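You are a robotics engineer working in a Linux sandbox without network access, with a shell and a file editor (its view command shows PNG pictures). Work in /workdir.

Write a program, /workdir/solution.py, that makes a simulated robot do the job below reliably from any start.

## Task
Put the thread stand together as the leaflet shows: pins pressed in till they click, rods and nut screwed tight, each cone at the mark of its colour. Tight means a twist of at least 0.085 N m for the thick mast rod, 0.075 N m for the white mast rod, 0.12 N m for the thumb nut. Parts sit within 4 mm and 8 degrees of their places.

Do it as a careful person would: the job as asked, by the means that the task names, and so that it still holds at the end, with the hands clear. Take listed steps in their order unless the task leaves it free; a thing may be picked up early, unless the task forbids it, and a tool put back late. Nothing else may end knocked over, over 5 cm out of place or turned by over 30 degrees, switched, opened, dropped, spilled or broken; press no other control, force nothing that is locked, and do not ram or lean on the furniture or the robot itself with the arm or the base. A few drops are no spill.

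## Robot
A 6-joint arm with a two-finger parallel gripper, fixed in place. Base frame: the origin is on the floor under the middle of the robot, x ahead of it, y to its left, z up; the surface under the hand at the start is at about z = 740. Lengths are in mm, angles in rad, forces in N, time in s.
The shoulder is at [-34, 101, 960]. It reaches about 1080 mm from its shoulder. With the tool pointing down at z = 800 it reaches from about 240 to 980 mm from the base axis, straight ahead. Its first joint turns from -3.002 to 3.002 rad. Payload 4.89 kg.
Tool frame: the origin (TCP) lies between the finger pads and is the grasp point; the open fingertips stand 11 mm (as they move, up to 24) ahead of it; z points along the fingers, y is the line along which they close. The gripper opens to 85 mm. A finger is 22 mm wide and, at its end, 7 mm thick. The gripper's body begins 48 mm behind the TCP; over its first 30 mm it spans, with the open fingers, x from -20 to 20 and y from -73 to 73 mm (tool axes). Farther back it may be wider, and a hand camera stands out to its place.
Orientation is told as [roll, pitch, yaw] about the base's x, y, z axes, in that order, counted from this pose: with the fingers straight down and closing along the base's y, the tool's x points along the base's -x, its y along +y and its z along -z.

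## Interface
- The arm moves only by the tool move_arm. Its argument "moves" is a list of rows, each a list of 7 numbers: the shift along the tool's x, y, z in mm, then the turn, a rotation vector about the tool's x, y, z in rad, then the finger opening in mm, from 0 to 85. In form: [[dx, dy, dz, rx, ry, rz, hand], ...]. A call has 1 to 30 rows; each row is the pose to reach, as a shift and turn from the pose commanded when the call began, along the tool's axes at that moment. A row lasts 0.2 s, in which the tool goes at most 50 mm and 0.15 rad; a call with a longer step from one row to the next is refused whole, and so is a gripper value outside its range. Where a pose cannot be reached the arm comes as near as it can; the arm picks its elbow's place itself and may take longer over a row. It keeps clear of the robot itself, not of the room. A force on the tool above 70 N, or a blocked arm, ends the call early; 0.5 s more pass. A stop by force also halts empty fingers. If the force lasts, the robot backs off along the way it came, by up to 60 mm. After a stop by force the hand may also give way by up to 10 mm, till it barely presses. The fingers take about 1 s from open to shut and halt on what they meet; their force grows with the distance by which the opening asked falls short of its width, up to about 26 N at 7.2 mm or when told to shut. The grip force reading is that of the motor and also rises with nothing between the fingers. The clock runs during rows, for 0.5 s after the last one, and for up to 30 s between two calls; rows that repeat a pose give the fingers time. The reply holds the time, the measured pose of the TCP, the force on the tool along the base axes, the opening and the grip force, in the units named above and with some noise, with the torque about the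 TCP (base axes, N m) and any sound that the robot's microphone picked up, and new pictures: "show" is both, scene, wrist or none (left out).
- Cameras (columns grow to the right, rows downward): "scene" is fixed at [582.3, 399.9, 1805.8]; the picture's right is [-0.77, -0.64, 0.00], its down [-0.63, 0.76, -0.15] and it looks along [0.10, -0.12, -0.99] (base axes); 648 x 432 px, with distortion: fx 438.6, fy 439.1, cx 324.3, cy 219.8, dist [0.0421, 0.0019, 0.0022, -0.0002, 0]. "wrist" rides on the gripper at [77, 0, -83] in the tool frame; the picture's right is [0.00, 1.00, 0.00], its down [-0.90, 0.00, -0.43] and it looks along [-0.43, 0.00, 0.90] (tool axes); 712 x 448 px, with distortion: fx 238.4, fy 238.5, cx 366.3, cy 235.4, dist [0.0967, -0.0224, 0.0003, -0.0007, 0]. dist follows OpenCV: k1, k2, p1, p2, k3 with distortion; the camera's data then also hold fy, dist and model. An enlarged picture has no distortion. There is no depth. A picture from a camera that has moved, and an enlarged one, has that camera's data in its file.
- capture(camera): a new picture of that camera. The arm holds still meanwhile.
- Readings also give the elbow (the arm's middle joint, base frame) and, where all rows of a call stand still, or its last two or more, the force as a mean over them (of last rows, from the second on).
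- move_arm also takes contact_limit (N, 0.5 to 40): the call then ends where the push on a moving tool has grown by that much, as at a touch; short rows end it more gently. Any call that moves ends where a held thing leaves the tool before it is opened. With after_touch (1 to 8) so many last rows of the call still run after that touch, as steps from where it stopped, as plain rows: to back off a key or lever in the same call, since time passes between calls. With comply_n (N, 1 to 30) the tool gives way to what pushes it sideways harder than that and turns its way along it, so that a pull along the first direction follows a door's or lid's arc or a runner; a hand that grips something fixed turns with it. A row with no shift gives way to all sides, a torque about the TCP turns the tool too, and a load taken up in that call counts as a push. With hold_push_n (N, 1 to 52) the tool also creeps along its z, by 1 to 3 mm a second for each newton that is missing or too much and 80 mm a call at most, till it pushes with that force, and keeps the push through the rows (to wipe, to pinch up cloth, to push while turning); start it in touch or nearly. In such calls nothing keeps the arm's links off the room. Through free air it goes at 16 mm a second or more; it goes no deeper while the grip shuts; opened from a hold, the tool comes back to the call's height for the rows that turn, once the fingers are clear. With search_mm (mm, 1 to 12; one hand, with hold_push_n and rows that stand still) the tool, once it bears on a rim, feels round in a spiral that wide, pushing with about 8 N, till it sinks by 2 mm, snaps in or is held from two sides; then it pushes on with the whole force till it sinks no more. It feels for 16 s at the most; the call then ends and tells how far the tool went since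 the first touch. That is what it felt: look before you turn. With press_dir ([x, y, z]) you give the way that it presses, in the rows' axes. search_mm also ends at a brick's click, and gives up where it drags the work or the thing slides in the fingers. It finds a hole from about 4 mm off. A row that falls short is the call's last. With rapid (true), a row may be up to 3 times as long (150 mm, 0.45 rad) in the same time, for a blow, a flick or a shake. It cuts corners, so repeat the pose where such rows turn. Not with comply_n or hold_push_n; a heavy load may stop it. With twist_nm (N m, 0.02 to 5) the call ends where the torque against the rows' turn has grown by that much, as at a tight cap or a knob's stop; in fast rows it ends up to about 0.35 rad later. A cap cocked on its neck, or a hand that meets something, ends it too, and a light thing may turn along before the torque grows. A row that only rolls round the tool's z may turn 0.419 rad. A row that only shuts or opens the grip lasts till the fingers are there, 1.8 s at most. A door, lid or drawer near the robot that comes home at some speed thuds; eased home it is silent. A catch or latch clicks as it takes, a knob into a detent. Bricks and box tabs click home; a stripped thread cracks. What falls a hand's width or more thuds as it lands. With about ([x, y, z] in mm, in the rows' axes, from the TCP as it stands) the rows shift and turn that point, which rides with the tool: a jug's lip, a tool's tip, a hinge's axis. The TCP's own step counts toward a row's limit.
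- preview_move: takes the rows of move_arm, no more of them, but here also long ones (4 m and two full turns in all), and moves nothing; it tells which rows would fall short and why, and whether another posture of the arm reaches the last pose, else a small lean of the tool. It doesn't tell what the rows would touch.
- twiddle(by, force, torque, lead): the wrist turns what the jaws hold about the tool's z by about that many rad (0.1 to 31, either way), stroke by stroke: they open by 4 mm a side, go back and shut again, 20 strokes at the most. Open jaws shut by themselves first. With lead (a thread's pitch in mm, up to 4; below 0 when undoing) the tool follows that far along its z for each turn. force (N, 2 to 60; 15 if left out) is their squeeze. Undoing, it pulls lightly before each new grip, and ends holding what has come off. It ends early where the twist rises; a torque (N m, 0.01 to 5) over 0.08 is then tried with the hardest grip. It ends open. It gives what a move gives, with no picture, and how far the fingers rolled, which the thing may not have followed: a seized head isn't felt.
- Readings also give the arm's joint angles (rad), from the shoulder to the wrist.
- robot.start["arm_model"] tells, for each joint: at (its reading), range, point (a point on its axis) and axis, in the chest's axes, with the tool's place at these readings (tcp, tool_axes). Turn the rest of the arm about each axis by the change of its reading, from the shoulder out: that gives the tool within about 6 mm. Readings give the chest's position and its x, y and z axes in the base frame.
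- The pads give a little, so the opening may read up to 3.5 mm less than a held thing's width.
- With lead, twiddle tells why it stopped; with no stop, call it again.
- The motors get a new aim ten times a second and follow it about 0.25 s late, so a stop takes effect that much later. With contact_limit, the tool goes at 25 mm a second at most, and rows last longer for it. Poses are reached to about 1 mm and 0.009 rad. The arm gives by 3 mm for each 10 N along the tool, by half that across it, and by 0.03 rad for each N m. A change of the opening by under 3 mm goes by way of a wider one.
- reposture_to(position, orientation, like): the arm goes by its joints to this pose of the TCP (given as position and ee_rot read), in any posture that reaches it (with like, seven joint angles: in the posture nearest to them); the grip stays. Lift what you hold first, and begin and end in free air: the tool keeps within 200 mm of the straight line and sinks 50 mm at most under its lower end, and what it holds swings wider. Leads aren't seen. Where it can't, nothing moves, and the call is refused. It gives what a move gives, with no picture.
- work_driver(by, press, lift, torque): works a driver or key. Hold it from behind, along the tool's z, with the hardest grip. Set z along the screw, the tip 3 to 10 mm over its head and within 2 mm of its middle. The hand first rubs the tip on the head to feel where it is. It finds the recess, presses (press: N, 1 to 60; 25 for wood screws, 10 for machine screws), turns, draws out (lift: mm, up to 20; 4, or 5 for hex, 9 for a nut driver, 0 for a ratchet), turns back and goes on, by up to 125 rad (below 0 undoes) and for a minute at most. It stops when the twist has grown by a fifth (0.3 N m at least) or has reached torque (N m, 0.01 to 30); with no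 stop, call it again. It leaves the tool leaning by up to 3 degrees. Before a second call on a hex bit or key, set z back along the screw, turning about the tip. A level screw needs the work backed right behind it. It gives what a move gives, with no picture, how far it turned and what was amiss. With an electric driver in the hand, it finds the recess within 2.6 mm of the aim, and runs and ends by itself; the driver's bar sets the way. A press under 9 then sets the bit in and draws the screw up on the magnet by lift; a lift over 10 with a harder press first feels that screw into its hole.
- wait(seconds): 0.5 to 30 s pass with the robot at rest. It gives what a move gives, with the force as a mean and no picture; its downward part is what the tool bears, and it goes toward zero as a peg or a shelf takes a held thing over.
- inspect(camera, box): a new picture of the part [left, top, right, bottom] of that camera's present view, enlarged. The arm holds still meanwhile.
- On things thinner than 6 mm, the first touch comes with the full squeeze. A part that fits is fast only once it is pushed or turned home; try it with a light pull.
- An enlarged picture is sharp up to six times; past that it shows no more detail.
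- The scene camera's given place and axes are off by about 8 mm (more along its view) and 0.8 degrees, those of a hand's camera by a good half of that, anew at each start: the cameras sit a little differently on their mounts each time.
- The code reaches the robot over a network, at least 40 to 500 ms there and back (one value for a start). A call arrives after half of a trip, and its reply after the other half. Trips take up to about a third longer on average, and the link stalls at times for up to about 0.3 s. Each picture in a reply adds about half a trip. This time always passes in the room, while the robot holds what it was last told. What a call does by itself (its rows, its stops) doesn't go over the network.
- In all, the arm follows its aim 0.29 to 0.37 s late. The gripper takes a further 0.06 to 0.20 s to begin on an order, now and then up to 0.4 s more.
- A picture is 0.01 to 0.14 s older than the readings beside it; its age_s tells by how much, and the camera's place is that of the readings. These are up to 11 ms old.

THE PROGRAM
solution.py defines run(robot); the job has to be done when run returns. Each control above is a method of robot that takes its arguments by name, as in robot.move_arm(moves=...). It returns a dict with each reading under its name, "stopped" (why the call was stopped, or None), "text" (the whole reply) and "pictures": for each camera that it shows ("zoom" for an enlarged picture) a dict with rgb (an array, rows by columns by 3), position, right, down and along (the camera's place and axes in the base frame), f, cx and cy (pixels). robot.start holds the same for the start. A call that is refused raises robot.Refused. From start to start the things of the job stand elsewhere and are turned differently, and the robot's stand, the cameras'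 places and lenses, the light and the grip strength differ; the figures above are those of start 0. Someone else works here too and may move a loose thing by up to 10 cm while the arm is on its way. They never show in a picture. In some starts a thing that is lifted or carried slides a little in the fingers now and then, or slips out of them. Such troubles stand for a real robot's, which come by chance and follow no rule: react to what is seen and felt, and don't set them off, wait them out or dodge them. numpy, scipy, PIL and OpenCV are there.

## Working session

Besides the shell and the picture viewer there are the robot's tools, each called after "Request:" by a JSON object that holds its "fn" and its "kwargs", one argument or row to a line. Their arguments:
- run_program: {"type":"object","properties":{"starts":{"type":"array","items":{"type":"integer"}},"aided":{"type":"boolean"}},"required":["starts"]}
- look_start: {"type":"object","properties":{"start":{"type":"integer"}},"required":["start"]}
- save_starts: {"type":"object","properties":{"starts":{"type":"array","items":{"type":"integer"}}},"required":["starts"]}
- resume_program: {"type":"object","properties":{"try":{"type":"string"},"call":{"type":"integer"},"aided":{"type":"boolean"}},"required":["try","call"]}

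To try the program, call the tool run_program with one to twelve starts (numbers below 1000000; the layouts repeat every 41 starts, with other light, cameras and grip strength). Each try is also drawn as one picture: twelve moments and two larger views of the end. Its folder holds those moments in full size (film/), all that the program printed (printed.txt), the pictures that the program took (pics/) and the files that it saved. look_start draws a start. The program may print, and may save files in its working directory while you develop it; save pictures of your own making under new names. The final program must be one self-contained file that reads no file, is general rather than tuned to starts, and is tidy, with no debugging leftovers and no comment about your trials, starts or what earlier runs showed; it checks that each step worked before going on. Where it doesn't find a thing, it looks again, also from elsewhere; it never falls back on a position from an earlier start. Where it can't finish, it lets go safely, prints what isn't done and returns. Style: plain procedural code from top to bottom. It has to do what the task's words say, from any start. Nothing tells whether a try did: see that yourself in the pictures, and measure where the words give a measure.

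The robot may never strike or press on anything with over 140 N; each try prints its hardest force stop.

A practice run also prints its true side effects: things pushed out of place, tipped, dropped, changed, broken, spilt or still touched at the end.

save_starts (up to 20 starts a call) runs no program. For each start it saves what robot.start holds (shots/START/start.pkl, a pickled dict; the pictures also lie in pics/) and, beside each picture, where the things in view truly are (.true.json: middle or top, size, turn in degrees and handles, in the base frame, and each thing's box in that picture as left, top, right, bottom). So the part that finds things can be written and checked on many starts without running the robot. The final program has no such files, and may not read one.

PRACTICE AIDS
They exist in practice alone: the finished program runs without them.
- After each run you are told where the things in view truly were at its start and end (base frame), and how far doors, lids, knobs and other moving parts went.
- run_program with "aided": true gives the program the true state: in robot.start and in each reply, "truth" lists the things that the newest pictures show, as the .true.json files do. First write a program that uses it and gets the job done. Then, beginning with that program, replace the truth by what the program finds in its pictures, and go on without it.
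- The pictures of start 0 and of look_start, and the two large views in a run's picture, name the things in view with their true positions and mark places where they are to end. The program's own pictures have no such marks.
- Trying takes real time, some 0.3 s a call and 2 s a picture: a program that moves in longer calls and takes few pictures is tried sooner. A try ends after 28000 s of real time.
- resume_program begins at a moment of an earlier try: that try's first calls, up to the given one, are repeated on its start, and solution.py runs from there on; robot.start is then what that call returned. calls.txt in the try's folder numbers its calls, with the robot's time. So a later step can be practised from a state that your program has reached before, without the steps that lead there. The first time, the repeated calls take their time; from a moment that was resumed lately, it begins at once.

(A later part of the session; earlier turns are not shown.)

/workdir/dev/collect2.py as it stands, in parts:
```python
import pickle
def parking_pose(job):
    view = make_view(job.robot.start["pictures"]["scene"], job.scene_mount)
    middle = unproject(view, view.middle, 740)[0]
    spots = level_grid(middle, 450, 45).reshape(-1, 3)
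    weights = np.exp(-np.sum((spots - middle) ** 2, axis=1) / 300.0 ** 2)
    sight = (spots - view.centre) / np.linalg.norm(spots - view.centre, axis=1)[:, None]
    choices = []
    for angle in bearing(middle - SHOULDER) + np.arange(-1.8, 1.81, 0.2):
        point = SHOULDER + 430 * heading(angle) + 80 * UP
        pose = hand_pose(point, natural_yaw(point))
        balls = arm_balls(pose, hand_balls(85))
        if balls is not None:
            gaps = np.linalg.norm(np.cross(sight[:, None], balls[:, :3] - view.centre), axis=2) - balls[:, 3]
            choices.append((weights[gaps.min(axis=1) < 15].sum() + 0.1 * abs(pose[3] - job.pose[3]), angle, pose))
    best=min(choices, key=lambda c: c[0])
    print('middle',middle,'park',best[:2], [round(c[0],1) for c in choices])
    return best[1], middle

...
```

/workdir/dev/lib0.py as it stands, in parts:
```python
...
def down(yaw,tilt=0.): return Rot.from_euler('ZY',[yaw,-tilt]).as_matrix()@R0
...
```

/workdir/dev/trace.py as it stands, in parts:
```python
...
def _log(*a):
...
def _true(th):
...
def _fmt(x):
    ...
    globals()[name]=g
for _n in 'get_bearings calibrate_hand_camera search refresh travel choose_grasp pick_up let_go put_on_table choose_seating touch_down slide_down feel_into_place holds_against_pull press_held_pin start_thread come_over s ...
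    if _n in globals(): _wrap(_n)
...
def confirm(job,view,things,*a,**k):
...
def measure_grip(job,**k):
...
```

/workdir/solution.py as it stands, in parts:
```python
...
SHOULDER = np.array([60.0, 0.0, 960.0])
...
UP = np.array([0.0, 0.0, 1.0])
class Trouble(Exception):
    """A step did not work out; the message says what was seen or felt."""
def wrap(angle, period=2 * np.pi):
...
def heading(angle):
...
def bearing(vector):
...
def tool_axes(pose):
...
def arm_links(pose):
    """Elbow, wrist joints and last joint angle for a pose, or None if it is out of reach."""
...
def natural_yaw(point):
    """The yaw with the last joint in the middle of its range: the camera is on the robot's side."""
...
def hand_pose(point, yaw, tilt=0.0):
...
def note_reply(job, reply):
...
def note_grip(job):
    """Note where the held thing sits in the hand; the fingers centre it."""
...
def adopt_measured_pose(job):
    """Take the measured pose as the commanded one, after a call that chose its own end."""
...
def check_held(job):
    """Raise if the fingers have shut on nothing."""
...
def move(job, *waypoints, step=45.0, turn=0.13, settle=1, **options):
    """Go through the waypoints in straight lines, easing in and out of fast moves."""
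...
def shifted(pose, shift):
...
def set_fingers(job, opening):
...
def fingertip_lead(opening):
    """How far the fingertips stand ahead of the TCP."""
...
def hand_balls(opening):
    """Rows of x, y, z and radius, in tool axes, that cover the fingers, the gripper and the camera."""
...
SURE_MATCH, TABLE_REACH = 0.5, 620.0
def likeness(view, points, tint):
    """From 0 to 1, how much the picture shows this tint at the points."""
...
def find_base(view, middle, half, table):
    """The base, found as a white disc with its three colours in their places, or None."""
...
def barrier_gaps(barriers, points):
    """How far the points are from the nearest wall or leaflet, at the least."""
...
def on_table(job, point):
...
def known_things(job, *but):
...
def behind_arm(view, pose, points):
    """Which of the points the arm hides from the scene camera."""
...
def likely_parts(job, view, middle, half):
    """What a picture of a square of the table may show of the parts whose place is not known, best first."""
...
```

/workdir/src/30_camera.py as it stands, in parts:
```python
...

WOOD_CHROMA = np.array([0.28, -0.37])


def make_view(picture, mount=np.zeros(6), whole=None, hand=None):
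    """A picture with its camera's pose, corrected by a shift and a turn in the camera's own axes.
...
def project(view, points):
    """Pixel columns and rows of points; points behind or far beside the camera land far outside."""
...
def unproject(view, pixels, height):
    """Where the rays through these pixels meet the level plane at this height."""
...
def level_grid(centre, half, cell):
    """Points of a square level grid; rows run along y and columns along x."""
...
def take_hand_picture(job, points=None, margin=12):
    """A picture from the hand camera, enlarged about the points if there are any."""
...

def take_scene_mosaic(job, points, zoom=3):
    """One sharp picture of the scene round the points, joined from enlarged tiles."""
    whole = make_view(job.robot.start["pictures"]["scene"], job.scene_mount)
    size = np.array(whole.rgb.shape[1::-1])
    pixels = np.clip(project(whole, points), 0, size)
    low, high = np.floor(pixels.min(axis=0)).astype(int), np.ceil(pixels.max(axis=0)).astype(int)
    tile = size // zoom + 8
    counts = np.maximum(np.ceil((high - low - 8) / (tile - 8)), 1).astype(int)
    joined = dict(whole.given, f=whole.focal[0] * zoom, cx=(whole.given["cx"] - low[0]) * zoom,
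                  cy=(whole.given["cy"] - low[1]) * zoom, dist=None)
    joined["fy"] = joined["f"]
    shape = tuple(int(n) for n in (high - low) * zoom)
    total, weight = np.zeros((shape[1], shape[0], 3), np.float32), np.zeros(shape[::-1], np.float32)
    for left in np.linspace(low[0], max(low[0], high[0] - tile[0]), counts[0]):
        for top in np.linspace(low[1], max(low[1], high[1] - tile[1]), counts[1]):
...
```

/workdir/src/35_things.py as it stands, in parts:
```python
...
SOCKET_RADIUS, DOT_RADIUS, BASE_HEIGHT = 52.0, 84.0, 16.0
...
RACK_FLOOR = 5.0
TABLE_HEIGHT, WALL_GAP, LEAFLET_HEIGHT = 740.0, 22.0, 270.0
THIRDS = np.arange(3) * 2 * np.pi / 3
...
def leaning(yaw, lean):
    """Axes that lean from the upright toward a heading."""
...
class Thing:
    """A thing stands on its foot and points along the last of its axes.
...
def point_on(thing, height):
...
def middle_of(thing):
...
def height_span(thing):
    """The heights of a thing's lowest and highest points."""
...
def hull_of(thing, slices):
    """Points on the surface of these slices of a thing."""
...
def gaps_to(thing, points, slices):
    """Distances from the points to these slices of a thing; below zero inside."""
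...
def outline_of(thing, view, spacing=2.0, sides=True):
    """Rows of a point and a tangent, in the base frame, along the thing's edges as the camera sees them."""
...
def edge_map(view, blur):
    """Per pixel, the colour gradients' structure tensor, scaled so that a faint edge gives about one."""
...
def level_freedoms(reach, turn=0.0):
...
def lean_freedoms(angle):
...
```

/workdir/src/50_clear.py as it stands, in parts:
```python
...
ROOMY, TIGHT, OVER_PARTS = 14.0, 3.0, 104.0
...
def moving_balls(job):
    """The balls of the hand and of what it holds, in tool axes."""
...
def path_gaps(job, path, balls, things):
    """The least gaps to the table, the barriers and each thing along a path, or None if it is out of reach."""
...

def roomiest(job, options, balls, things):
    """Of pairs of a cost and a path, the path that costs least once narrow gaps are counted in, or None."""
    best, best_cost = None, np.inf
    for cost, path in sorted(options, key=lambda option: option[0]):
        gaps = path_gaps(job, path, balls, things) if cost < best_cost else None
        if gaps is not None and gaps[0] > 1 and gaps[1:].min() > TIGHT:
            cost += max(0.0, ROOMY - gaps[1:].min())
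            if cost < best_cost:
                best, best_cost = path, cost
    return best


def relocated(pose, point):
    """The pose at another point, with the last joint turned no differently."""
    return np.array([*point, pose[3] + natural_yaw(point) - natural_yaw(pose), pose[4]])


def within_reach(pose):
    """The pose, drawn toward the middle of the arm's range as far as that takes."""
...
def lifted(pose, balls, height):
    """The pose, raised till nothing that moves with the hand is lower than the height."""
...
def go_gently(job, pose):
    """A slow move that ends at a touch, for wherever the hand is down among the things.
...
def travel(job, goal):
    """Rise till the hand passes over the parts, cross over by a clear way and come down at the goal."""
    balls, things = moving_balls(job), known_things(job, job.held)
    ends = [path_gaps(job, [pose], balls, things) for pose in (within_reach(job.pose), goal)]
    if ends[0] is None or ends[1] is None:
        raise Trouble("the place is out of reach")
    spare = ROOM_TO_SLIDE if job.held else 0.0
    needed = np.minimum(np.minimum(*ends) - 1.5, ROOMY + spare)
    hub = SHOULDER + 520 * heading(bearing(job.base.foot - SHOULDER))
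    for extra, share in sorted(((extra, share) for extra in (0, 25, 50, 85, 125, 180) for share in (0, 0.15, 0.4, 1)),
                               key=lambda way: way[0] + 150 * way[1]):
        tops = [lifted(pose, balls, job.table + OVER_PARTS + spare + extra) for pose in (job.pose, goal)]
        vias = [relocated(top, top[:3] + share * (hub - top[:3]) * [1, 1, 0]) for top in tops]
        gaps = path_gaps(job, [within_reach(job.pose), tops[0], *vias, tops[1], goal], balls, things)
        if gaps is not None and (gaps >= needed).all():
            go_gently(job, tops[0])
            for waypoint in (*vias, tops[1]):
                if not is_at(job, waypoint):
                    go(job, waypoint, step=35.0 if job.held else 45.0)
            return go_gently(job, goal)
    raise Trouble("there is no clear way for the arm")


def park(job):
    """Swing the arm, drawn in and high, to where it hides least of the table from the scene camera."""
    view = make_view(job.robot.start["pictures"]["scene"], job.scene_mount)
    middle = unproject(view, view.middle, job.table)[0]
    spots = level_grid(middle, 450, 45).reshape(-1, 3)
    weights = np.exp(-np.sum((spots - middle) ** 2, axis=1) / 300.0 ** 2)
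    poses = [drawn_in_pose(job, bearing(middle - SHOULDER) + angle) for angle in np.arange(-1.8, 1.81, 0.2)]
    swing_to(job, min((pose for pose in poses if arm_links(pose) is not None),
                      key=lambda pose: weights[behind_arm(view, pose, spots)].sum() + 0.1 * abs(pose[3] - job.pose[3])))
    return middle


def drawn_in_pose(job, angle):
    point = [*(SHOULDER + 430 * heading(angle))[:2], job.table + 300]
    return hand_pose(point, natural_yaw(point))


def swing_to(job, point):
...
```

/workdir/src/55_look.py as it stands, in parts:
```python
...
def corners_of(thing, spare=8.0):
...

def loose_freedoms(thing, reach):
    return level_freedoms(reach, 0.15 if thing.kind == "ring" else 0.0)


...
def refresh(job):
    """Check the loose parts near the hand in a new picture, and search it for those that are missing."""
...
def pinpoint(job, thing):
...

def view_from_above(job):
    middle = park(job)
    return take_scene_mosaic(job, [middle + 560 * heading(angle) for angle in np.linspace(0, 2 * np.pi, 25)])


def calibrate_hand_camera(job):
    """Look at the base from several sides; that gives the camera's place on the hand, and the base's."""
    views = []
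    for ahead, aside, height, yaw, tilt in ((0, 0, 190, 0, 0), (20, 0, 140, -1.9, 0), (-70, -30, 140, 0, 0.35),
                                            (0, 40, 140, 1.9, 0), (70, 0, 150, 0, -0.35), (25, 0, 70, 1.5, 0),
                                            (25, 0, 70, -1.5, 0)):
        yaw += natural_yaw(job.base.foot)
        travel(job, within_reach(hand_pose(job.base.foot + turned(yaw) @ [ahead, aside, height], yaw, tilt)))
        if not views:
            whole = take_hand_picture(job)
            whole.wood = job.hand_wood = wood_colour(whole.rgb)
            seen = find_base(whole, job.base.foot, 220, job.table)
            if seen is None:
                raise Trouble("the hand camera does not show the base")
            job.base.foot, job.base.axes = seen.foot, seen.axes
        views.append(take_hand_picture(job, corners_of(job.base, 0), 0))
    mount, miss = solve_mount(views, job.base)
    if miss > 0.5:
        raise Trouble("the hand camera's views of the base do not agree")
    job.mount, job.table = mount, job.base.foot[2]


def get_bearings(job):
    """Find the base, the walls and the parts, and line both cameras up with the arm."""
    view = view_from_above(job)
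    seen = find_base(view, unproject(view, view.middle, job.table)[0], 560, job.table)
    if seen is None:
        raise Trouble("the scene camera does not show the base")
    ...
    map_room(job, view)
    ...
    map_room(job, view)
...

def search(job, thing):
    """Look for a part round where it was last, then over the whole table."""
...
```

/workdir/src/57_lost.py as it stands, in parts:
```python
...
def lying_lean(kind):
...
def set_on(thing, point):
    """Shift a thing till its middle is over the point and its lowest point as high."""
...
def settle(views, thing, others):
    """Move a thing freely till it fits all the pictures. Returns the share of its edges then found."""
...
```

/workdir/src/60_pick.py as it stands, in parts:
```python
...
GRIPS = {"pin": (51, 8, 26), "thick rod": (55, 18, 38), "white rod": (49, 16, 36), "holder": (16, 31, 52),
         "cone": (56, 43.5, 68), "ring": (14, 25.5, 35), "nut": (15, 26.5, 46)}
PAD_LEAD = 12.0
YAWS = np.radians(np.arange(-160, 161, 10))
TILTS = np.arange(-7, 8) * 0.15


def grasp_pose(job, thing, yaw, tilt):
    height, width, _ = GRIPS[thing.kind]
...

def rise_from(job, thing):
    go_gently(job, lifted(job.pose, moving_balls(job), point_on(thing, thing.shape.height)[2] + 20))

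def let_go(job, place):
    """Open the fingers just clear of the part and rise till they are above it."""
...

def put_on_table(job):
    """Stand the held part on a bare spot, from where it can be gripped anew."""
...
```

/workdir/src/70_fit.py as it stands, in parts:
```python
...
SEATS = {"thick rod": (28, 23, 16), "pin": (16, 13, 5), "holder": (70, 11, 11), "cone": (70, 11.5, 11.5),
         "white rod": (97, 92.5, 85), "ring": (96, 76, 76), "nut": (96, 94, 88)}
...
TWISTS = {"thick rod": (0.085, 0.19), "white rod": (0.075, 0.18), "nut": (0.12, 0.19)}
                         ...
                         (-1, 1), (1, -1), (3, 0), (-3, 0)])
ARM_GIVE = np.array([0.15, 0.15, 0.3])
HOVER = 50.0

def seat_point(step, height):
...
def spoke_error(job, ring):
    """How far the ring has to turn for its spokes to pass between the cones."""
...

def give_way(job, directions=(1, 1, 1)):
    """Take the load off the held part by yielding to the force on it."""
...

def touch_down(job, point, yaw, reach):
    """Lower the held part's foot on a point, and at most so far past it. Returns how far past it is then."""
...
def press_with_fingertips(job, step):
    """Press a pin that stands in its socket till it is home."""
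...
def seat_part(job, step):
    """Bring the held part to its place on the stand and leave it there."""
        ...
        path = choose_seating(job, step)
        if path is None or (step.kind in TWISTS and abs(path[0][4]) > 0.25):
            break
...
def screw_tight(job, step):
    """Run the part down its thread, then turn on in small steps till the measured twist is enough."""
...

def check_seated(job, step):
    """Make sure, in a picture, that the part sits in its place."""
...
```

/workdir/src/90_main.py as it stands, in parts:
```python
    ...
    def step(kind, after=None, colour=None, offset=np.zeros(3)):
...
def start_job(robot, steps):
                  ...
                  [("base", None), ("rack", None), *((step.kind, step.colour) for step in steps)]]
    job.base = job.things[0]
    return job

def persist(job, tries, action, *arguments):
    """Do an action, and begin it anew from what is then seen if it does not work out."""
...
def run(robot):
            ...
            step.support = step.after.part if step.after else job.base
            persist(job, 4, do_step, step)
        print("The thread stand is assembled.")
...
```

```bash
cd /workdir && python3 - <<'EOF'
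def sub(f,a,b):
    s=open(f).read(); assert s.count(a)==1,(f,a,s.count(a)); open(f,'w').write(s.replace(a,b))
def between(f,a,b,new):
    s=open(f).read(); i=s.index(a); j=s.index(b,i) if b else len(s); open(f,'w').write(s[:i]+new+s[j:])

# ---- scene mosaic with a fixed frame
f='src/30_camera.py'
sub(f,'''def take_scene_mosaic(job, points, zoom=3):
    """One sharp picture of the scene round the points, joined from enlarged tiles."""
    whole = make_view(job.robot.start["pictures"]["scene"], job.scene_mount)
    size = np.array(whole.rgb.shape[1::-1])
    pixels = np.clip(project(whole, points), 0, size)
    low, high = np.floor(pixels.min(axis=0)).astype(int), np.ceil(pixels.max(axis=0)).astype(int)
''','''def take_scene_mosaic(job, zoom=3):
    """One sharp picture of the table, always of the same frame, joined from enlarged tiles."""
    whole = make_view(job.robot.start["pictures"]["scene"])
    size = np.array(whole.rgb.shape[1::-1])
    half = whole.focal * SCENE_REACH / (whole.centre[2] - TABLE_HEIGHT)
    low, high = (np.clip(whole.middle + side * half, 0, size).astype(int) for side in (-1, 1))
''')
sub(f,'WOOD_CHROMA = np.array([0.28, -0.37])\n','WOOD_CHROMA = np.array([0.28, -0.37])\nTABLE_HEIGHT, SCENE_REACH = 740.0, 580.0\n')
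sub('src/35_things.py','TABLE_HEIGHT, WALL_GAP, LEAFLET_HEIGHT = 740.0, 22.0, 270.0','WALL_GAP, LEAFLET_HEIGHT = 22.0, 270.0')

f='src/50_clear.py'
between(f,'def roomiest','def relocated','''def roomiest(job, options, balls, things):
    """Of pairs of a cost and a path, the path that costs least once narrow gaps are counted in, or None."""
    least = [0.5, TIGHT] + [0.5 if thing in (job.base, job.rack) else TIGHT for thing in things]
    best, best_cost = None, np.inf
    for cost, path in sorted(options, key=lambda option: option[0]):
        gaps = path_gaps(job, path, balls, things) if cost < best_cost else None
        if gaps is not None and (gaps > least).all():
            cost += np.linalg.norm(np.maximum(ROOMY - gaps[1:], 0))
            if cost < best_cost:
                best, best_cost = path, cost
    return best


''')
sub(f,'''    if ends[0] is None or ends[1] is None:
        raise''','''    if ends[0] is None or ends[1] is None or ends[1][:2].min() < 0:
        raise''')
between(f,'def park(job)','def drawn_in_pose','''def parking_pose(job):
    """Where the arm, drawn in and high, hides least of the table from the scene camera."""
    view = make_view(job.robot.start["pictures"]["scene"])
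    middle = unproject(view, view.middle, TABLE_HEIGHT)[0]
    spots = level_grid(middle, 450, 45).reshape(-1, 3)
    weights = np.exp(-np.sum((spots - middle) ** 2, axis=1) / 300.0 ** 2)
    poses = [drawn_in_pose(job, bearing(middle - SHOULDER) + angle) for angle in np.arange(-1.8, 1.81, 0.2)]
    return min((pose for pose in poses if arm_links(pose) is not None),
               key=lambda pose: weights[behind_arm(view, pose, spots)].sum() + 0.1 * abs(pose[3] - job.pose[3]))


''')
f='src/55_look.py'
between(f,'def view_from_above','def calibrate_hand_camera','''def view_from_above(job):
    swing_to(job, job.parking)
    return take_scene_mosaic(job)


''')
sub(f,'''    view = view_from_above(job)
    seen = find_base(view, unproject(view, view.middle, job.table)[0], 560, job.table)''','''    view = job.first_view = view_from_above(job)
    seen = find_base(view, unproject(view, view.middle, job.table)[0], SCENE_REACH, job.table)''')
between(f,'def search(job',None,'')
sub(f,'''def loose_freedoms(thing, reach):
    return level_freedoms(reach, 0.15 if thing.kind == "ring" else 0.0)''','''def loose_freedoms(thing, reach):
    return level_freedoms(reach, 0.15 if thing.kind == "ring" or abs(thing.axes[2, 2]) < 0.9 else 0.0)''')

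open('src/57_lost.py','a').write('''

def views_from_round_about(job, points, height):
    """Enlarged pictures of the points from three sides, with the hand at least so high."""
    middle, views = np.mean(points, axis=0), []
    for side in sorted((-2.1, 0.0, 2.1), reverse=bool(job.pose[3] > natural_yaw(middle))):
        yaw = natural_yaw(middle) + side
        options = [(0.1 * (rise - ahead), [within_reach(hand_pose(
            [*(middle + ahead * heading(yaw))[:2], height + rise], yaw))]) for ahead in (-30, 10, 60) for rise in (0, 60)]
        path = roomiest(job, [(abs(cost - 3), path) for cost, path in options], moving_balls(job), known_things(job))
        if path is not None:
            travel(job, path[0])
            views.append(take_hand_picture(job, points, 0))
    return views


def has_its_colour(views, thing):
    return not thing.colour or max(likeness(view, point_on(thing, 45), thing.colour) for view in views) > 0.3


def examine(job, thing, spot, slope):
    """Look for a part along a line that rises from a spot on the table. Returns whether it is there."""
    others, places = known_things(job), {0: spot}
    for other in others:
        for piece in other.shape.slices:
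            rise = point_on(other, piece[1])[2] - spot[2]
            if rise > 8 and gaps_to(other, spot + rise * slope, [piece]) < 35:
                places[round(rise / 8)] = spot + rise * slope
    size = max(thing.shape.height, 2 * thing.shape.bulk[:, 2].max())
    points = [place + (30 + size / 2) * heading(angle) + rise * UP
              for place in places.values() for angle in np.arange(8) * np.pi / 4 for rise in (0, size / 3)]
    views = views_from_round_about(job, points, max(job.table + 150, 8 * max(places) + job.table + size + 40))
    if len(views) < 2:
        return False
    quality, seen = best_posture(views, thing, others, places.values())
    if quality < 0.45 or not has_its_colour(views, seen):
        return False
    views = views_from_round_about(job, corners_of(seen), max(job.table + 130, height_span(seen)[1] + 45))
    if len(views) < 2 or settle(views, seen, others) < 0.55:
        return False
    thing.foot, thing.axes, thing.place = seen.foot, seen.axes, "loose"
    return True


def new_spots(job, view):
    """Where the scene shows edges that were not there at first and that no known thing explains."""
    now, first = (np.sqrt(edge_map(each, 1.0)[..., ::2].sum(axis=-1)) for each in (view, job.first_view))
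    known = np.zeros(now.shape, np.uint8)
    for thing in known_things(job, job.base, job.rack):
        cv2.fillConvexPoly(known, cv2.convexHull(np.int32(project(view, hull_of(thing, thing.shape.slices)))), 1)
        for pixel in np.int32(project(view, outline_of(thing, view)[:, :3])):
            cv2.circle(known, pixel.tolist(), 1, 1, -1)
    fresh = (now > 2 + 1.5 * ndimage.maximum_filter(first, 5)) & ~ndimage.maximum_filter(known > 0, 11)
    patches = ndimage.label(ndimage.maximum_filter(fresh, 19))[0]
    spots = [unproject(view, [(columns.start + columns.stop) / 2, (rows.start + rows.stop) / 2], job.table)[0]
             for rows, columns in ndimage.find_objects(patches) if fresh[rows, columns].sum() > 25]
    return [spot for spot in spots if on_table(job, spot) and not behind_arm(view, view.arm_pose, spot[None])[0]]


def places_to_look(job, thing, seat):
    """Lines along which a lost part may be, each a spot on the table and a slope, the likeliest first."""
    last, seat = (np.array([*point[:2], job.table]) for point in (middle_of(thing), seat))
    travel(job, drawn_in_pose(job, bearing(job.base.foot - SHOULDER)))
    view = view_from_above(job)
    swing_to(job, job.base.foot)
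    lines = [(spot, (view.centre - spot) / (view.centre - spot)[2]) for spot in new_spots(job, view)]
    lines += [(np.array([*seen.foot[:2], job.table]), UP)
              for seen in likely_parts(job, view, job.base.foot, TABLE_REACH) if seen.name == thing.name][:2]
    lines.sort(key=lambda line: np.linalg.norm(line[0] - last))
    yield from [*lines[:2], (last, UP), (seat, UP), *lines[2:8]]
    for spot in (last, *(job.base.foot + 260 * heading(angle) for angle in np.arange(6) * np.pi / 3)):
        pose = within_reach(hand_pose([*spot[:2], job.table + 260], natural_yaw(spot)))
        if on_table(job, spot) and roomiest(job, [(0, [pose])], moving_balls(job), known_things(job)):
            travel(job, pose)
            yield from [(np.array([*seen.foot[:2], job.table]), UP)
                        for seen in likely_parts(job, take_hand_picture(job), spot, 240) if seen.name == thing.name][:1]


def search(job, thing, seat):
    set_fingers(job, 85)
    if not any(examine(job, thing, *line) for line in places_to_look(job, thing, seat)):
        raise Trouble(f"the {thing.name} is nowhere to be seen")


''')

f='src/60_pick.py'
between(f,'def grasp_pose','def rise_from','''def lean_ahead(thing, yaw):
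    """How far a thing leans toward a heading."""
    return np.arctan2(thing.axes[:, 2] @ heading(yaw), thing.axes[2, 2])


def tips_below(width, tilt):
    """How far the fingers' lowest corners are below the point between the pads."""
    return (fingertip_lead(width) - PAD_LEAD) * np.cos(tilt) + 11 * abs(np.sin(tilt))


def grasp_pose(job, thing, yaw, tilt, down=0.0, floor=0.0):
    """The pose that grips a part so far down from its usual place, with the fingers clear of a floor."""
    height, width, _ = GRIPS[thing.kind]
    point = point_on(thing, max(height - down, 2 + tips_below(width, tilt + lean_ahead(thing, yaw))))
    if thing.kind == "ring":
        point = point + 6.5 * np.sign(np.cos(3 * (yaw - bearing(thing.axes[:, 0])))) * heading(yaw)
    point[2] = max(point[2], max(job.table + floor, height_span(thing)[0]) + 1.2 + tips_below(width, tilt))
    return hand_pose(point - PAD_LEAD * tool_axes([0, 0, 0, yaw, tilt])[:, 2], yaw, tilt)


def grasp_cost(thing, yaw, tilt, down, floor):
    """It counts most how the hand has to tilt to stand the part up, or to lay down one that is upside down."""
    lean, askew = lean_ahead(thing, yaw), abs(thing.axes[:, 2] @ heading(yaw + np.pi / 2))
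    later = tilt + (lean if abs(lean) < 2.4 else -np.copysign(np.pi / 2, tilt))
    spoke_in_view = thing.kind == "ring" and np.cos(3 * (yaw - bearing(thing.axes[:, 0]))) < 0
    return (12 * abs(later) + 8 * (later > 0.61) + 60 * max(askew - 0.05, 0) + 3 * spoke_in_view
            + 0.8 * abs(wrap(yaw - natural_yaw(thing.foot))) + 0.3 * down + 0.1 * floor)


def choose_grasp(job, thing):
    """The arguments for the grasp of a part that is as upright and as clear as can be."""
    balls, axis = hand_balls(GRIPS[thing.kind][2]), thing.axes[:, 2]
    yaws, ways = natural_yaw(thing.foot) + YAWS, [(0, 0)]
    if thing.kind == "ring":
        yaws = bearing(thing.axes[:, 0]) + np.arange(6) * np.pi / 3
    elif abs(axis[2]) < 0.95:
        yaws = bearing(axis) + np.add.outer([0, np.pi], [0, -0.2, 0.2]).ravel()
        ways = [(down, floor) for down in (0, 15, 30) for floor in (0, BASE_HEIGHT)
                if down < GRIPS[thing.kind][0] - 10 and job.table + floor + 3 < middle_of(thing)[2]]
    over = max(job.table + OVER_PARTS, height_span(thing)[1] + 16)
    options, grasps = [], {}
    for grasp in [(yaw, tilt, *way) for yaw in yaws for tilt in TILTS for way in ways]:
        pose = grasp_pose(job, thing, *grasp)
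        if arm_links(pose) is not None:
            options.append((grasp_cost(thing, *grasp), [lifted(pose, balls, over), pose]))
            grasps[tuple(pose)] = grasp
    path = roomiest(job, options, balls, known_things(job, thing))
    if path is None:
        raise Trouble(f"there is no room to grip the {thing.name}")
    return grasps[tuple(path[1])]


def straddle(job, thing, pose):
    """Come down till the open fingers are round the part."""
    over = lifted(pose, moving_balls(job), height_span(thing)[1] + 8)
    if move(job, over, pose, step=5.0, contact_limit=4) and job.tcp[2] > pose[2] + 3:
        raise Trouble(f"the fingers met something on their way to the {thing.name}")


def pick_up(job, thing):
    _, width, opening = GRIPS[thing.kind]
    set_fingers(job, opening)
    balls, grasp = moving_balls(job), choose_grasp(job, thing)
    for turn in range(4):
        look = lifted(grasp_pose(job, thing, grasp[0], max(grasp[1], -0.3)), balls,
                      max(job.table + OVER_PARTS, height_span(thing)[1] + 16))
        if turn and np.abs((look - job.pose) * [1, 1, 1, 30, 100]).max() < 12:
            break
        travel(job, look)
        refresh(job)
        pinpoint(job, thing)
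        grasp = choose_grasp(job, thing)
    near = lifted(grasp_pose(job, thing, *grasp), balls, height_span(thing)[1] + 16)
    if grasp[1] < -0.31:
        travel(job, near)
    elif near[2] < job.pose[2] - 20:
        go_gently(job, near)
        pinpoint(job, thing)
    yaw = grasp[0] + (wrap(bearing(thing.axes[:, 0]) - grasp[0], np.pi / 3) if thing.kind == "ring" else 0)
    straddle(job, thing, grasp_pose(job, thing, yaw, *grasp[1:]))
    set_fingers(job, 0)
    if abs(job.width - width) > (4 if thing.axes[2, 2] > 0.95 else width / 4 + 1):
        set_fingers(job, opening)
        rise_from(job, thing)
        thing.place = "unseen"
        raise Trouble(f"the fingers did not shut on the {thing.name}")
    job.held, job.grip_width, thing.place = thing, job.width, "held"
    note_grip(job)
    go_gently(job, within_reach(shifted(job.pose, 25 * UP)))


def holding_pose(job, foot, yaw, lean=0.0):
    """The hand's pose that has the held part on this foot, upright or leaning toward the heading."""
    axis = job.grip_axes[:, 2]
    tilt = wrap(np.arctan2(-axis[0], -axis[2]) - lean)
    return np.array([*(foot - tool_axes([0, 0, 0, yaw, tilt]) @ job.grip_foot), yaw, tilt])


''')
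sub(f,'moving_balls(job), point_on(thing, thing.shape.height)[2] + 20))','moving_balls(job), height_span(thing)[1] + 20))')
between(f,'def put_on_table',None,'''def resting_pose(job, spot, yaw, lean):
    """The hand's pose that has the held part, with this lean, resting on a spot."""
    return holding_pose(job, set_on(Thing(job.held.kind, spot, leaning(yaw, lean)), spot).foot, yaw, lean)


def put_on_table(job):
    """Stand the held part on a bare spot, or else lay it there sideways on, so that it can be gripped anew."""
    thing, others, balls = job.held, known_things(job, job.held), moving_balls(job)
    spots = [spot for spot in job.bare_spots if 400 < np.hypot(*(spot - SHOULDER)[:2]) < 800
             and barrier_gaps(job.barriers, spot) > 110
             and all(gaps_to(other, spot + 5 * UP, other.shape.bulk) > 80 for other in others)]
    spots = sorted(spots, key=lambda spot: np.linalg.norm(spot - thing.foot))[:75:5]
    options, leans = [], {}
    for lean in (0.0, lying_lean(thing.kind), -lying_lean(thing.kind)):
        for rank, spot, yaw in [(rank, spot, yaw) for rank, spot in enumerate(spots) for yaw in YAWS[::3]]:
            pose = resting_pose(job, spot + 5 * UP, natural_yaw(spot) + yaw, lean)
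            if abs(pose[4]) < 1.15:
                options.append((rank + (40 + 8 * abs(np.cos(yaw)) if lean else abs(yaw)),
                                [lifted(pose, balls, job.table + OVER_PARTS), pose]))
                leans[tuple(pose)] = spot, lean
    path = roomiest(job, options, balls, others)
    if path is None:
        raise Trouble(f"there is no room to put the {thing.name} down")
    spot, lean = leans[tuple(path[1])]
    travel(job, path[0])
    measure_grip(job)
    go_gently(job, resting_pose(job, spot + 20 * UP, job.pose[3], lean))
    move(job, shifted(job.pose, -40 * UP), step=1.5, contact_limit=2.5)
    give_way(job)
    set_on(thing, np.array([*middle_of(thing)[:2], job.table]))
    let_go(job, "loose")


''')
# give_way belongs before put_on_table
s=open('src/70_fit.py').read(); i=s.index('def give_way'); j=s.index('def touch_down'); gw=s[i:j]
open('src/70_fit.py','w').write((s[:i]+s[j:]).replace('ARM_GIVE = np.array([0.15, 0.15, 0.3])\n',''))
sub(f,'def rise_from',gw+'def rise_from')
sub(f,'PAD_LEAD = 12.0\n','PAD_LEAD = 12.0\nARM_GIVE = np.array([0.15, 0.15, 0.3])\n')

f='src/70_fit.py'
between(f,'def check_seated',None,'''def is_in_place(job, step):
    thing = step.part
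    return (np.linalg.norm(thing.foot - seat_point(step, SEATS[step.kind][2])) < 3.5 and thing.axes[2, 2] > 0.995
            and (step.kind != "ring" or abs(spoke_error(job, thing)) < 0.1))


def check_seated(job, step):
    """Make sure, in a picture, that the part sits in its place."""
    thing = step.part
    thing.foot = seat_point(step, SEATS[step.kind][2])
    view = take_hand_picture(job, corners_of(thing))
    freedoms = lean_freedoms(0.1) if step.kind == "pin" else loose_freedoms(thing, 4)
    if not (confirm(job, view, [thing], freedoms) and is_in_place(job, step)):
        thing.place = "unseen"
        raise Trouble(f"the {thing.name} does not show in its place")


def do_step(job, step):
    """Take a step on from wherever its part is now."""
    if step.part is None:
        choices = [thing for thing in job.things if thing.name == step.name and thing.place in ("loose", "unseen")]
        step.part = min(choices, key=lambda thing: (thing.place == "unseen", np.linalg.norm(thing.foot - SHOULDER)))
    if step.part.place == "unseen":
        search(job, step.part, seat_point(step, 0))
        if is_in_place(job, step):
            step.part.place = "done" if step.fast or step.kind not in (*TWISTS, "pin") else "seated"
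    if step.part.place == "loose":
        step.fast = False
        pick_up(job, step.part)
    if step.part.place == "held":
        seat_part(job, step)
    if step.part.place == "seated":
        if not step.fast and step.kind == "pin":
            press_with_fingertips(job, step)
        elif not step.fast and step.kind in TWISTS:
            screw_tight(job, step)
        step.fast = True
        check_seated(job, step)
    step.part.place = "done"


''')
sub(f,"if path is None or (step.kind in TWISTS and abs(path[0][4]) > 0.25):","if path is None or abs(path[0][4]) > (0.25 if step.kind in TWISTS else 0.8):")
f='src/90_main.py'
sub(f,"    job.base = job.things[0]\n","    job.base, job.rack = job.things[:2]\n    job.parking = parking_pose(job)\n")
sub(f,"persist(job, 4, do_step, step)","persist(job, 8, do_step, step)")
f='dev/trace.py'
sub(f,"gauge_grip follow_chamfer","gauge_grip follow_chamfer examine new_spots")
open(f,'a').write('''
_best_posture,_settle,_new_spots2,_examine2=best_posture,settle,new_spots,examine
def best_posture(views,thing,others,places):
    q,t=_best_posture(views,thing,others,places); _S['views']=views
    _pickle.dump(dict(views=[(v.given,v.hand) for v in views],mount=_S['job'].mount,wood=_S['job'].hand_wood,whole={'f':views[0].native_focal},things=[vars(o) for o in others],places=list(places),thing=vars(t),truth=_S['truth']),open(f"exam{_S['pic']:03d}.pkl",'wb'))
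    _log('POSTURE pic',_S['pic'],f"q={q:.2f}",_fmt(t),len(places),_true(t)); return q,t
def examine(job,thing,spot,slope):
    _S['job']=job; ok=_examine2(job,thing,spot,slope)
    _log('NOTE',f"found(lean{np.degrees(np.arccos(np.clip(thing.axes[2,2],-1,1))):.0f} {_true(thing).split('tyaw')[0]})" if ok else 'no'); return ok
def new_spots(job,view):
    r=_new_spots2(job,view); im=view.rgb[...,::-1].copy()
    for p in r: cv2.circle(im,np.int32(project(view,p)).tolist(),25,(0,255,255),1)
    cv2.imwrite(f"spots{_S['pic']:03d}.png",im); _log('NOTE',len(r),'spots'); return r
''')
EOF
cat > dev/dropper.py <<'EOF'


# ======== practice: let each part fall once while it is being carried
_D={'done':set(),'rng':None}
_send_rows=send_rows
def send_rows(job,poses,**options):
    if _D['rng'] is None: _D['rng']=np.random.default_rng(int(abs(job.tcp[0]+job.robot.start['pictures']['scene']['position'][0])*100)+SEED)
    rng=_D['rng']; th=job.held
    if (th and id(th) not in _D['done'] and th.kind in KINDS and not options and len(poses)>5 and height_span(th)[0]>job.table+40):
        _D['done'].add(id(th))
        if rng.random()<CHANCE:
            k=rng.integers(2,len(poses)); poses=[np.array(p) for p in poses[:k]]; keep=job.opening
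            job.held=None; _send_rows(job,poses+[poses[-1]]*2)
            if rng.random()<TILTED: _send_rows(job,[poses[-1]+[0,0,3*i,0,0.1*i] for i in (1,2,3,3)])
            w=job.grip_width+4; a=rng.uniform(-6,6)
            note_reply(job,job.robot.move_arm(moves=[[i*a,0,0,0,0,0,w] for i in (1,2,3,4)])); adopt_measured_pose(job)
            set_fingers(job,0); job.held=th; note_reply(job,job.reply); check_held(job)
            return 'dropped'
    return _send_rows(job,poses,**options)
EOF
./build.sh dev/trace.py && cat dev/dropper.py >> solution.py && echo "SEED=0; CHANCE=0.7; TILTED=0.6; KINDS=list(SHAPES)" >> solution.py && python3 -c "import solution" && tail -5 dev/trace.py | head -0
```

```text
1903 solution.py
```

Request:
{"fn": "run_program", "kwargs": {
  "starts": [7,8,9,10],
  "aided": true
}}

```text
start 7: the program ran to its end; ended at 1981 s after 841 calls; force stops 0; side effects: none; picture: runs/021_start7/film.png
truly, at the start (base frame, mm): thread stand base middle [642.0, 263.0, 754.0], turned -99.0 degrees; cone holder middle [481.0, 355.0, 758.0], turned 147.0 degrees; red thread cone middle [902.0, 495.0, 782.0], turned 162.0 degrees; cone holder middle [692.0, 506.0, 758.0], turned -115.0 degrees; green thread cone middle [827.0, 387.0, 782.0], turned -122.0 degrees; cone holder middle [556.0, 605.0, 758.0], turned 8.0 degrees; blue thread cone middle [605.0, 476.0, 782.0], turned 120.0 degrees; thread guide ring middle [371.0, 14.0, 746.0], turned -52.0 degrees; spool pin middle [550.0, 121.0, 780.0], turned -106.0 degrees; spool pin middle [593.0, 109.0, 780.0], turned -106.0 degrees; thick mast rod middle [646.0, 94.0, 793.0], turned -106.0 degrees; white mast rod middle [699.0, 79.0, 793.0], turned -106.0 degrees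; thumb nut middle [837.0, -22.0, 748.0], turned -155.0 degrees
truly, at the end (base frame, mm): thread stand base middle [642.0, 263.0, 754.0], turned -99.0 degrees; cone holder middle [622.0, 312.0, 774.0], turned 0.0 degrees; red thread cone middle [902.0, 495.0, 782.0], turned 162.0 degrees; cone holder middle [721.0, 422.0, 754.0], turned -164.0 degrees; green thread cone middle [827.0, 387.0, 782.0], turned -122.0 degrees; cone holder middle [609.0, 223.0, 774.0], turned -172.0 degrees; blue thread cone middle [605.0, 476.0, 782.0], turned 120.0 degrees; thread guide ring middle [371.0, 14.0, 746.0], turned -52.0 degrees; spool pin middle [609.0, 223.0, 780.0], turned -159.0 degrees; spool pin middle [693.0, 255.0, 780.0], turned 7.0 degrees; thick mast rod middle [642.0, 263.0, 805.0], turned -35.0 degrees; white mast rod middle [699.0, 80.0, 793.0], turned -106.0 degrees; thumb nut middle [837.0, -22.0, 748.0], turned -155.0 degrees; pin block middle [603.0, 107.0, 750.0], turned -106.0 degrees; pink kit box inner wall middle [591.0, -124.0, 741.0], turned to 0.0 degrees (shut 90.0, open 0.0)
truly, parts that move: pink kit box inner wall turns from 90 (shut) to 0 (open) degrees: 0 at the start, 0 to 0 on the way, 0 at the end; pink kit box right front ear turns from 90 (shut) to 0 (open) degrees: -0 at the start, -0 to -0 on the way, -0 at the end; pink kit box wall top turns from 90 (shut) to 0 (open) degrees: -0 at the start, -0 to -0 on the way, -0 at the end
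Trying again: the thick rod slipped out of the fingers.
Trying again: the pin slipped out of the fingers.
Trying again: the pin has to be gripped anew.
Trying again: the pin has to be gripped anew.
Trying again: the pin slipped out of the fingers.
Trying again: the pin has to be gripped anew.
Trying again: the pin has to be gripped anew.
Trying again: the pin slipped out of the fingers.
Trying again: the holder slipped out of the fingers.
Trying again: the holder has to be gripped anew.
Trying again: the holder slipped out of the fingers.
Trying again: the holder slipped out of the fingers.
Trying again: the holder has to be gripped anew.
Trying again: the holder has to be gripped anew.
Trying again: the holder has to be gripped anew.
Trying again: the holder has to be gripped anew.
Trying again: the holder has to be gripped anew.
Trying again: the holder has to be gripped anew.
Stopped: the holder has to be gripped anew. Not done: holder, red cone, green cone, blue cone, white rod, ring, nut.

start 8: the program ran to its end; ended at 702 s after 318 calls; force stops 0; side effects: none; picture: runs/021_start8/film.png
truly, at the start (base frame, mm): thread stand base middle [565.0, -235.0, 754.0], turned 72.0 degrees; cone holder middle [916.0, -320.0, 758.0], turned 47.0 degrees; red thread cone middle [798.0, -297.0, 782.0], turned -105.0 degrees; cone holder middle [866.0, -227.0, 758.0], turned 108.0 degrees; green thread cone middle [777.0, -438.0, 782.0], turned -23.0 degrees; cone holder middle [773.0, -82.0, 758.0], turned -156.0 degrees; blue thread cone middle [753.0, -165.0, 782.0], turned 122.0 degrees; thread guide ring middle [354.0, -360.0, 746.0], turned -165.0 degrees; spool pin middle [517.0, -427.0, 780.0], turned -158.0 degrees; spool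 pin middle [534.0, -468.0, 780.0], turned -158.0 degrees; spool pin middle [550.0, -510.0, 780.0], turned -158.0 degrees; thick mast rod middle [571.0, -561.0, 793.0], turned -158.0 degrees; white mast rod middle [591.0, -612.0, 793.0], turned -158.0 degrees; thumb nut middle [554.0, -693.0, 748.0], turned -171.0 degrees
truly, at the end (base frame, mm): thread stand base middle [565.0, -235.0, 754.0], turned 72.0 degrees; cone holder middle [916.0, -320.0, 758.0], turned 47.0 degrees; red thread cone middle [798.0, -297.0, 782.0], turned -105.0 degrees; cone holder middle [866.0, -227.0, 758.0], turned 108.0 degrees; green thread cone middle [777.0, -438.0, 782.0], turned -23.0 degrees; cone holder middle [773.0, -82.0, 758.0], turned -156.0 degrees; blue thread cone middle [753.0, -165.0, 782.0], turned 122.0 degrees; thread guide ring middle [354.0, -360.0, 746.0], turned -165.0 degrees; spool pin middle [554.0, -272.0, 760.0], turned -136.0 degrees; spool pin middle [533.0, -469.0, 780.0], turned -158.0 degrees; spool pin middle [550.0, -511.0, 780.0], turned -158.0 degrees; thick mast rod middle [565.0, -235.0, 805.0], turned 36.0 degrees; white mast rod middle [591.0, -613.0, 793.0], turned -158.0 degrees; thumb nut middle [554.0, -693.0, 748.0], turned -171.0 degrees
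truly, parts that move: pink kit box inner wall turns from 90 (shut) to 0 (open) degrees: 0 at the start, 0 to 0 on the way, 0 at the end
Trying again: the thick rod slipped out of the fingers.
Trying again: the thick rod has to be gripped anew.
Trying again: the pin slipped out of the fingers.
Trying again: the fingers met something on their way to the pin.
Trying again: the fingers met something on their way to the pin.
Trying again: the fingers met something on their way to the pin.
Trying again: the hand met something on its way.
Trying again: the hand met something on its way.
Trying again: the fingers met something on their way to the pin.
Stopped: the fingers met something on their way to the pin. Not done: pin, pin, pin, holder, holder, holder, red cone, green cone, blue cone, white rod, ring, nut.

start 9: the program ran to its end; ended at 907 s after 380 calls; force stops 0; side effects: none; picture: runs/021_start9/film.png
truly, at the start (base frame, mm): thread stand base middle [725.0, 363.0, 754.0], turned -97.0 degrees; cone holder middle [755.0, 594.0, 758.0], turned -18.0 degrees; red thread cone middle [676.0, 622.0, 782.0], turned 145.0 degrees; cone holder middle [886.0, 538.0, 758.0], turned -4.0 degrees; green thread cone middle [939.0, 486.0, 782.0], turned -119.0 degrees; cone holder middle [641.0, 524.0, 758.0], turned -77.0 degrees; blue thread cone middle [500.0, 564.0, 782.0], turned -77.0 degrees; thread guide ring middle [541.0, 132.0, 746.0], turned 146.0 degrees; spool pin middle [608.0, 230.0, 780.0], turned -125.0 degrees; spool pin middle [645.0, 204.0, 780.0], turned -125.0 degrees; spool pin middle [682.0, 178.0, 780.0], turned -125.0 degrees; thick mast rod middle [727.0, 147.0, 793.0], turned -125.0 degrees; white mast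 rod middle [772.0, 115.0, 793.0], turned -125.0 degrees; thumb nut middle [894.0, 54.0, 748.0], turned -108.0 degrees; pink kit box inner wall middle [662.0, -53.0, 741.0], turned to 0.0 degrees (shut 90.0, open 0.0); pink kit box right front ear middle [555.0, -88.0, 741.0], turned to -0.0 degrees (shut 90.0, open 0.0)
truly, at the end (base frame, mm): thread stand base middle [724.0, 363.0, 754.0], turned -97.0 degrees; cone holder middle [753.0, 596.0, 758.0], turned -18.0 degrees; red thread cone middle [676.0, 622.0, 782.0], turned 145.0 degrees; cone holder middle [886.0, 538.0, 758.0], turned -4.0 degrees; green thread cone middle [939.0, 486.0, 782.0], turned -119.0 degrees; cone holder middle [804.0, 599.0, 754.0], turned -59.0 degrees; blue thread cone middle [500.0, 564.0, 782.0], turned -77.0 degrees; thread guide ring middle [541.0, 132.0, 746.0], turned 146.0 degrees; spool pin middle [704.0, 411.0, 780.0], turned -147.0 degrees; spool pin middle [693.0, 321.0, 780.0], turned 167.0 degrees; spool pin middle [776.0, 357.0, 780.0], turned -112.0 degrees; thick mast rod middle [724.0, 363.0, 805.0], turned -38.0 degrees; white mast rod middle [772.0, 115.0, 793.0], turned -125.0 degrees; thumb nut middle [894.0, 54.0, 748.0], turned -108.0 degrees; pin block middle [690.0, 172.0, 750.0], turned -125.0 degrees; pink kit box right front ear middle [555.0, -88.0, 741.0], turned to -0.0 degrees (shut 90.0, open 0.0)
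truly, parts that move: pink kit box inner wall turns from 90 (shut) to 0 (open) degrees: 0 at the start, 0 to 0 on the way, 0 at the end; pink kit box right front ear turns from 90 (shut) to 0 (open) degrees: -0 at the start, -0 to -0 on the way, -0 at the end; pink kit box wall top turns from 90 (shut) to 0 (open) degrees: -0 at the start, -0 to -0 on the way, -0 at the end; pink kit box right side turns from 90 (shut) to 0 (open) degrees: -0 at the start, -0 to -0 on the way, -0 at the end
Trying again: the pin slipped out of the fingers.
Trying again: the pin slipped out of the fingers.
Trying again: the pin has to be gripped anew.
Trying again: the holder slipped out of the fingers.
Trying again: there is no room to grip the holder.
Trying again: there is no room to grip the holder.
Trying again: there is no room to grip the holder.
Trying again: there is no room to grip the holder.
Trying again: there is no room to grip the holder.
Trying again: there is no room to grip the holder.
Stopped: there is no room to grip the holder. Not done: holder, holder, holder, red cone, green cone, blue cone, white rod, ring, nut.

start 10: the program ran to its end; ended at 3267 s after 1358 calls; force stops 0; side effects: none; picture: runs/021_start10/film.png
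truly, at the start (base frame, mm): thread stand base middle [675.0, 392.0, 754.0], turned -106.0 degrees; cone holder middle [445.0, 410.0, 758.0], turned -133.0 degrees; red thread cone middle [742.0, 576.0, 782.0], turned 54.0 degrees; cone holder middle [611.0, 561.0, 758.0], turned 55.0 degrees; green thread cone middle [852.0, 567.0, 782.0], turned 158.0 degrees; cone holder middle [672.0, 689.0, 758.0], turned -71.0 degrees; blue thread cone middle [531.0, 584.0, 782.0], turned 9.0 degrees; thread guide ring middle [447.0, 180.0, 746.0], turned -38.0 degrees; spool pin middle [555.0, 228.0, 780.0], turned -113.0 degrees; spool pin middle [596.0, 211.0, 780.0], turned -113.0 degrees; spool pin middle [638.0, 193.0, 780.0], turned -113.0 degrees; thick mast rod middle [688.0, 172.0, 793.0], turned -113.0 degrees; white mast rod middle [739.0, 150.0, 793.0], turned -113.0 degrees; thumb nut middle [872.0, 101.0, 748.0], turned -5.0 degrees; pink kit box right front ear middle [520.0, -53.0, 741.0], turned to -0.0 degrees (shut 90.0, open 0.0); pink kit box wall top middle [622.0, -44.0, 741.0], turned to -0.0 degrees (shut 90.0, open 0.0)
truly, at the end (base frame, mm): thread stand base middle [675.0, 392.0, 754.0], turned -106.0 degrees; red thread cone middle [663.0, 443.0, 798.0], turned 86.0 degrees; green thread cone middle [639.0, 357.0, 798.0], turned 92.0 degrees; blue thread cone middle [725.0, 378.0, 798.0], turned -98.0 degrees; thread guide ring middle [675.0, 393.0, 923.0], turned -76.0 degrees; spool pin middle [663.0, 442.0, 780.0], turned -77.0 degrees; thick mast rod middle [675.0, 392.0, 805.0], turned 2.0 degrees; white mast rod middle [675.0, 392.0, 890.0], turned 154.0 degrees; thumb nut middle [675.0, 392.0, 937.0], turned -3.0 degrees; pin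 block middle [647.0, 189.0, 750.0], turned -113.0 degrees; pink kit box right front ear middle [520.0, -53.0, 741.0], turned to -0.0 degrees (shut 90.0, open 0.0); pink kit box inner wall middle [626.0, -18.0, 741.0], turned to 0.0 degrees (shut 90.0, open 0.0)
truly, parts that move: pink kit box right front ear turns from 90 (shut) to 0 (open) degrees: -0 at the start, -0 to -0 on the way, -0 at the end; pink kit box wall top turns from 90 (shut) to 0 (open) degrees: -0 at the start, -0 to -0 on the way, -0 at the end; pink kit box inner wall turns from 90 (shut) to 0 (open) degrees: 0 at the start, 0 to 0 on the way, 0 at the end; pink kit box front wall turns from 90 (shut) to 0 (open) degrees: -0 at the start, -0 to -0 on the way, -0 at the end; pink kit box right side turns from 90 (shut) to 0 (open) degrees: -0 at the start, -0 to -0 on the way, -0 at the end; pink kit box left front ear turns from 90 (shut) to 0 (open) degrees: -0 at the start, -0 to -0 on the way, -0 at the end; pink kit box left side turns from 90 (shut) to 0 (open) degrees: -0 at the start, -0 to -0 on the way, -0 at the end; pink kit box back wall turns from 90 (shut) to 0 (open) degrees: -0 at the start, -0 to -0 on the way, -0 at the end
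Trying again: the thick rod slipped out of the fingers.
Trying again: the pin slipped out of the fingers.
Trying again: the pin slipped out of the fingers.
Trying again: the holder is not where it was seen.
Trying again: the holder slipped out of the fingers.
Trying again: the holder has to be gripped anew.
Trying again: the holder slipped out of the fingers.
Trying again: the holder has to be gripped anew.
Trying again: the green cone slipped out of the fingers.
Trying again: the green cone has to be gripped anew.
Trying again: the blue cone slipped out of the fingers.
Trying again: the blue cone has to be gripped anew.
Trying again: the white rod slipped out of the fingers.
Trying again: the white rod has to be gripped anew.
Trying again: the ring slipped out of the fingers.
Trying again: the nut slipped out of the fingers.
The thread stand is assembled.
```

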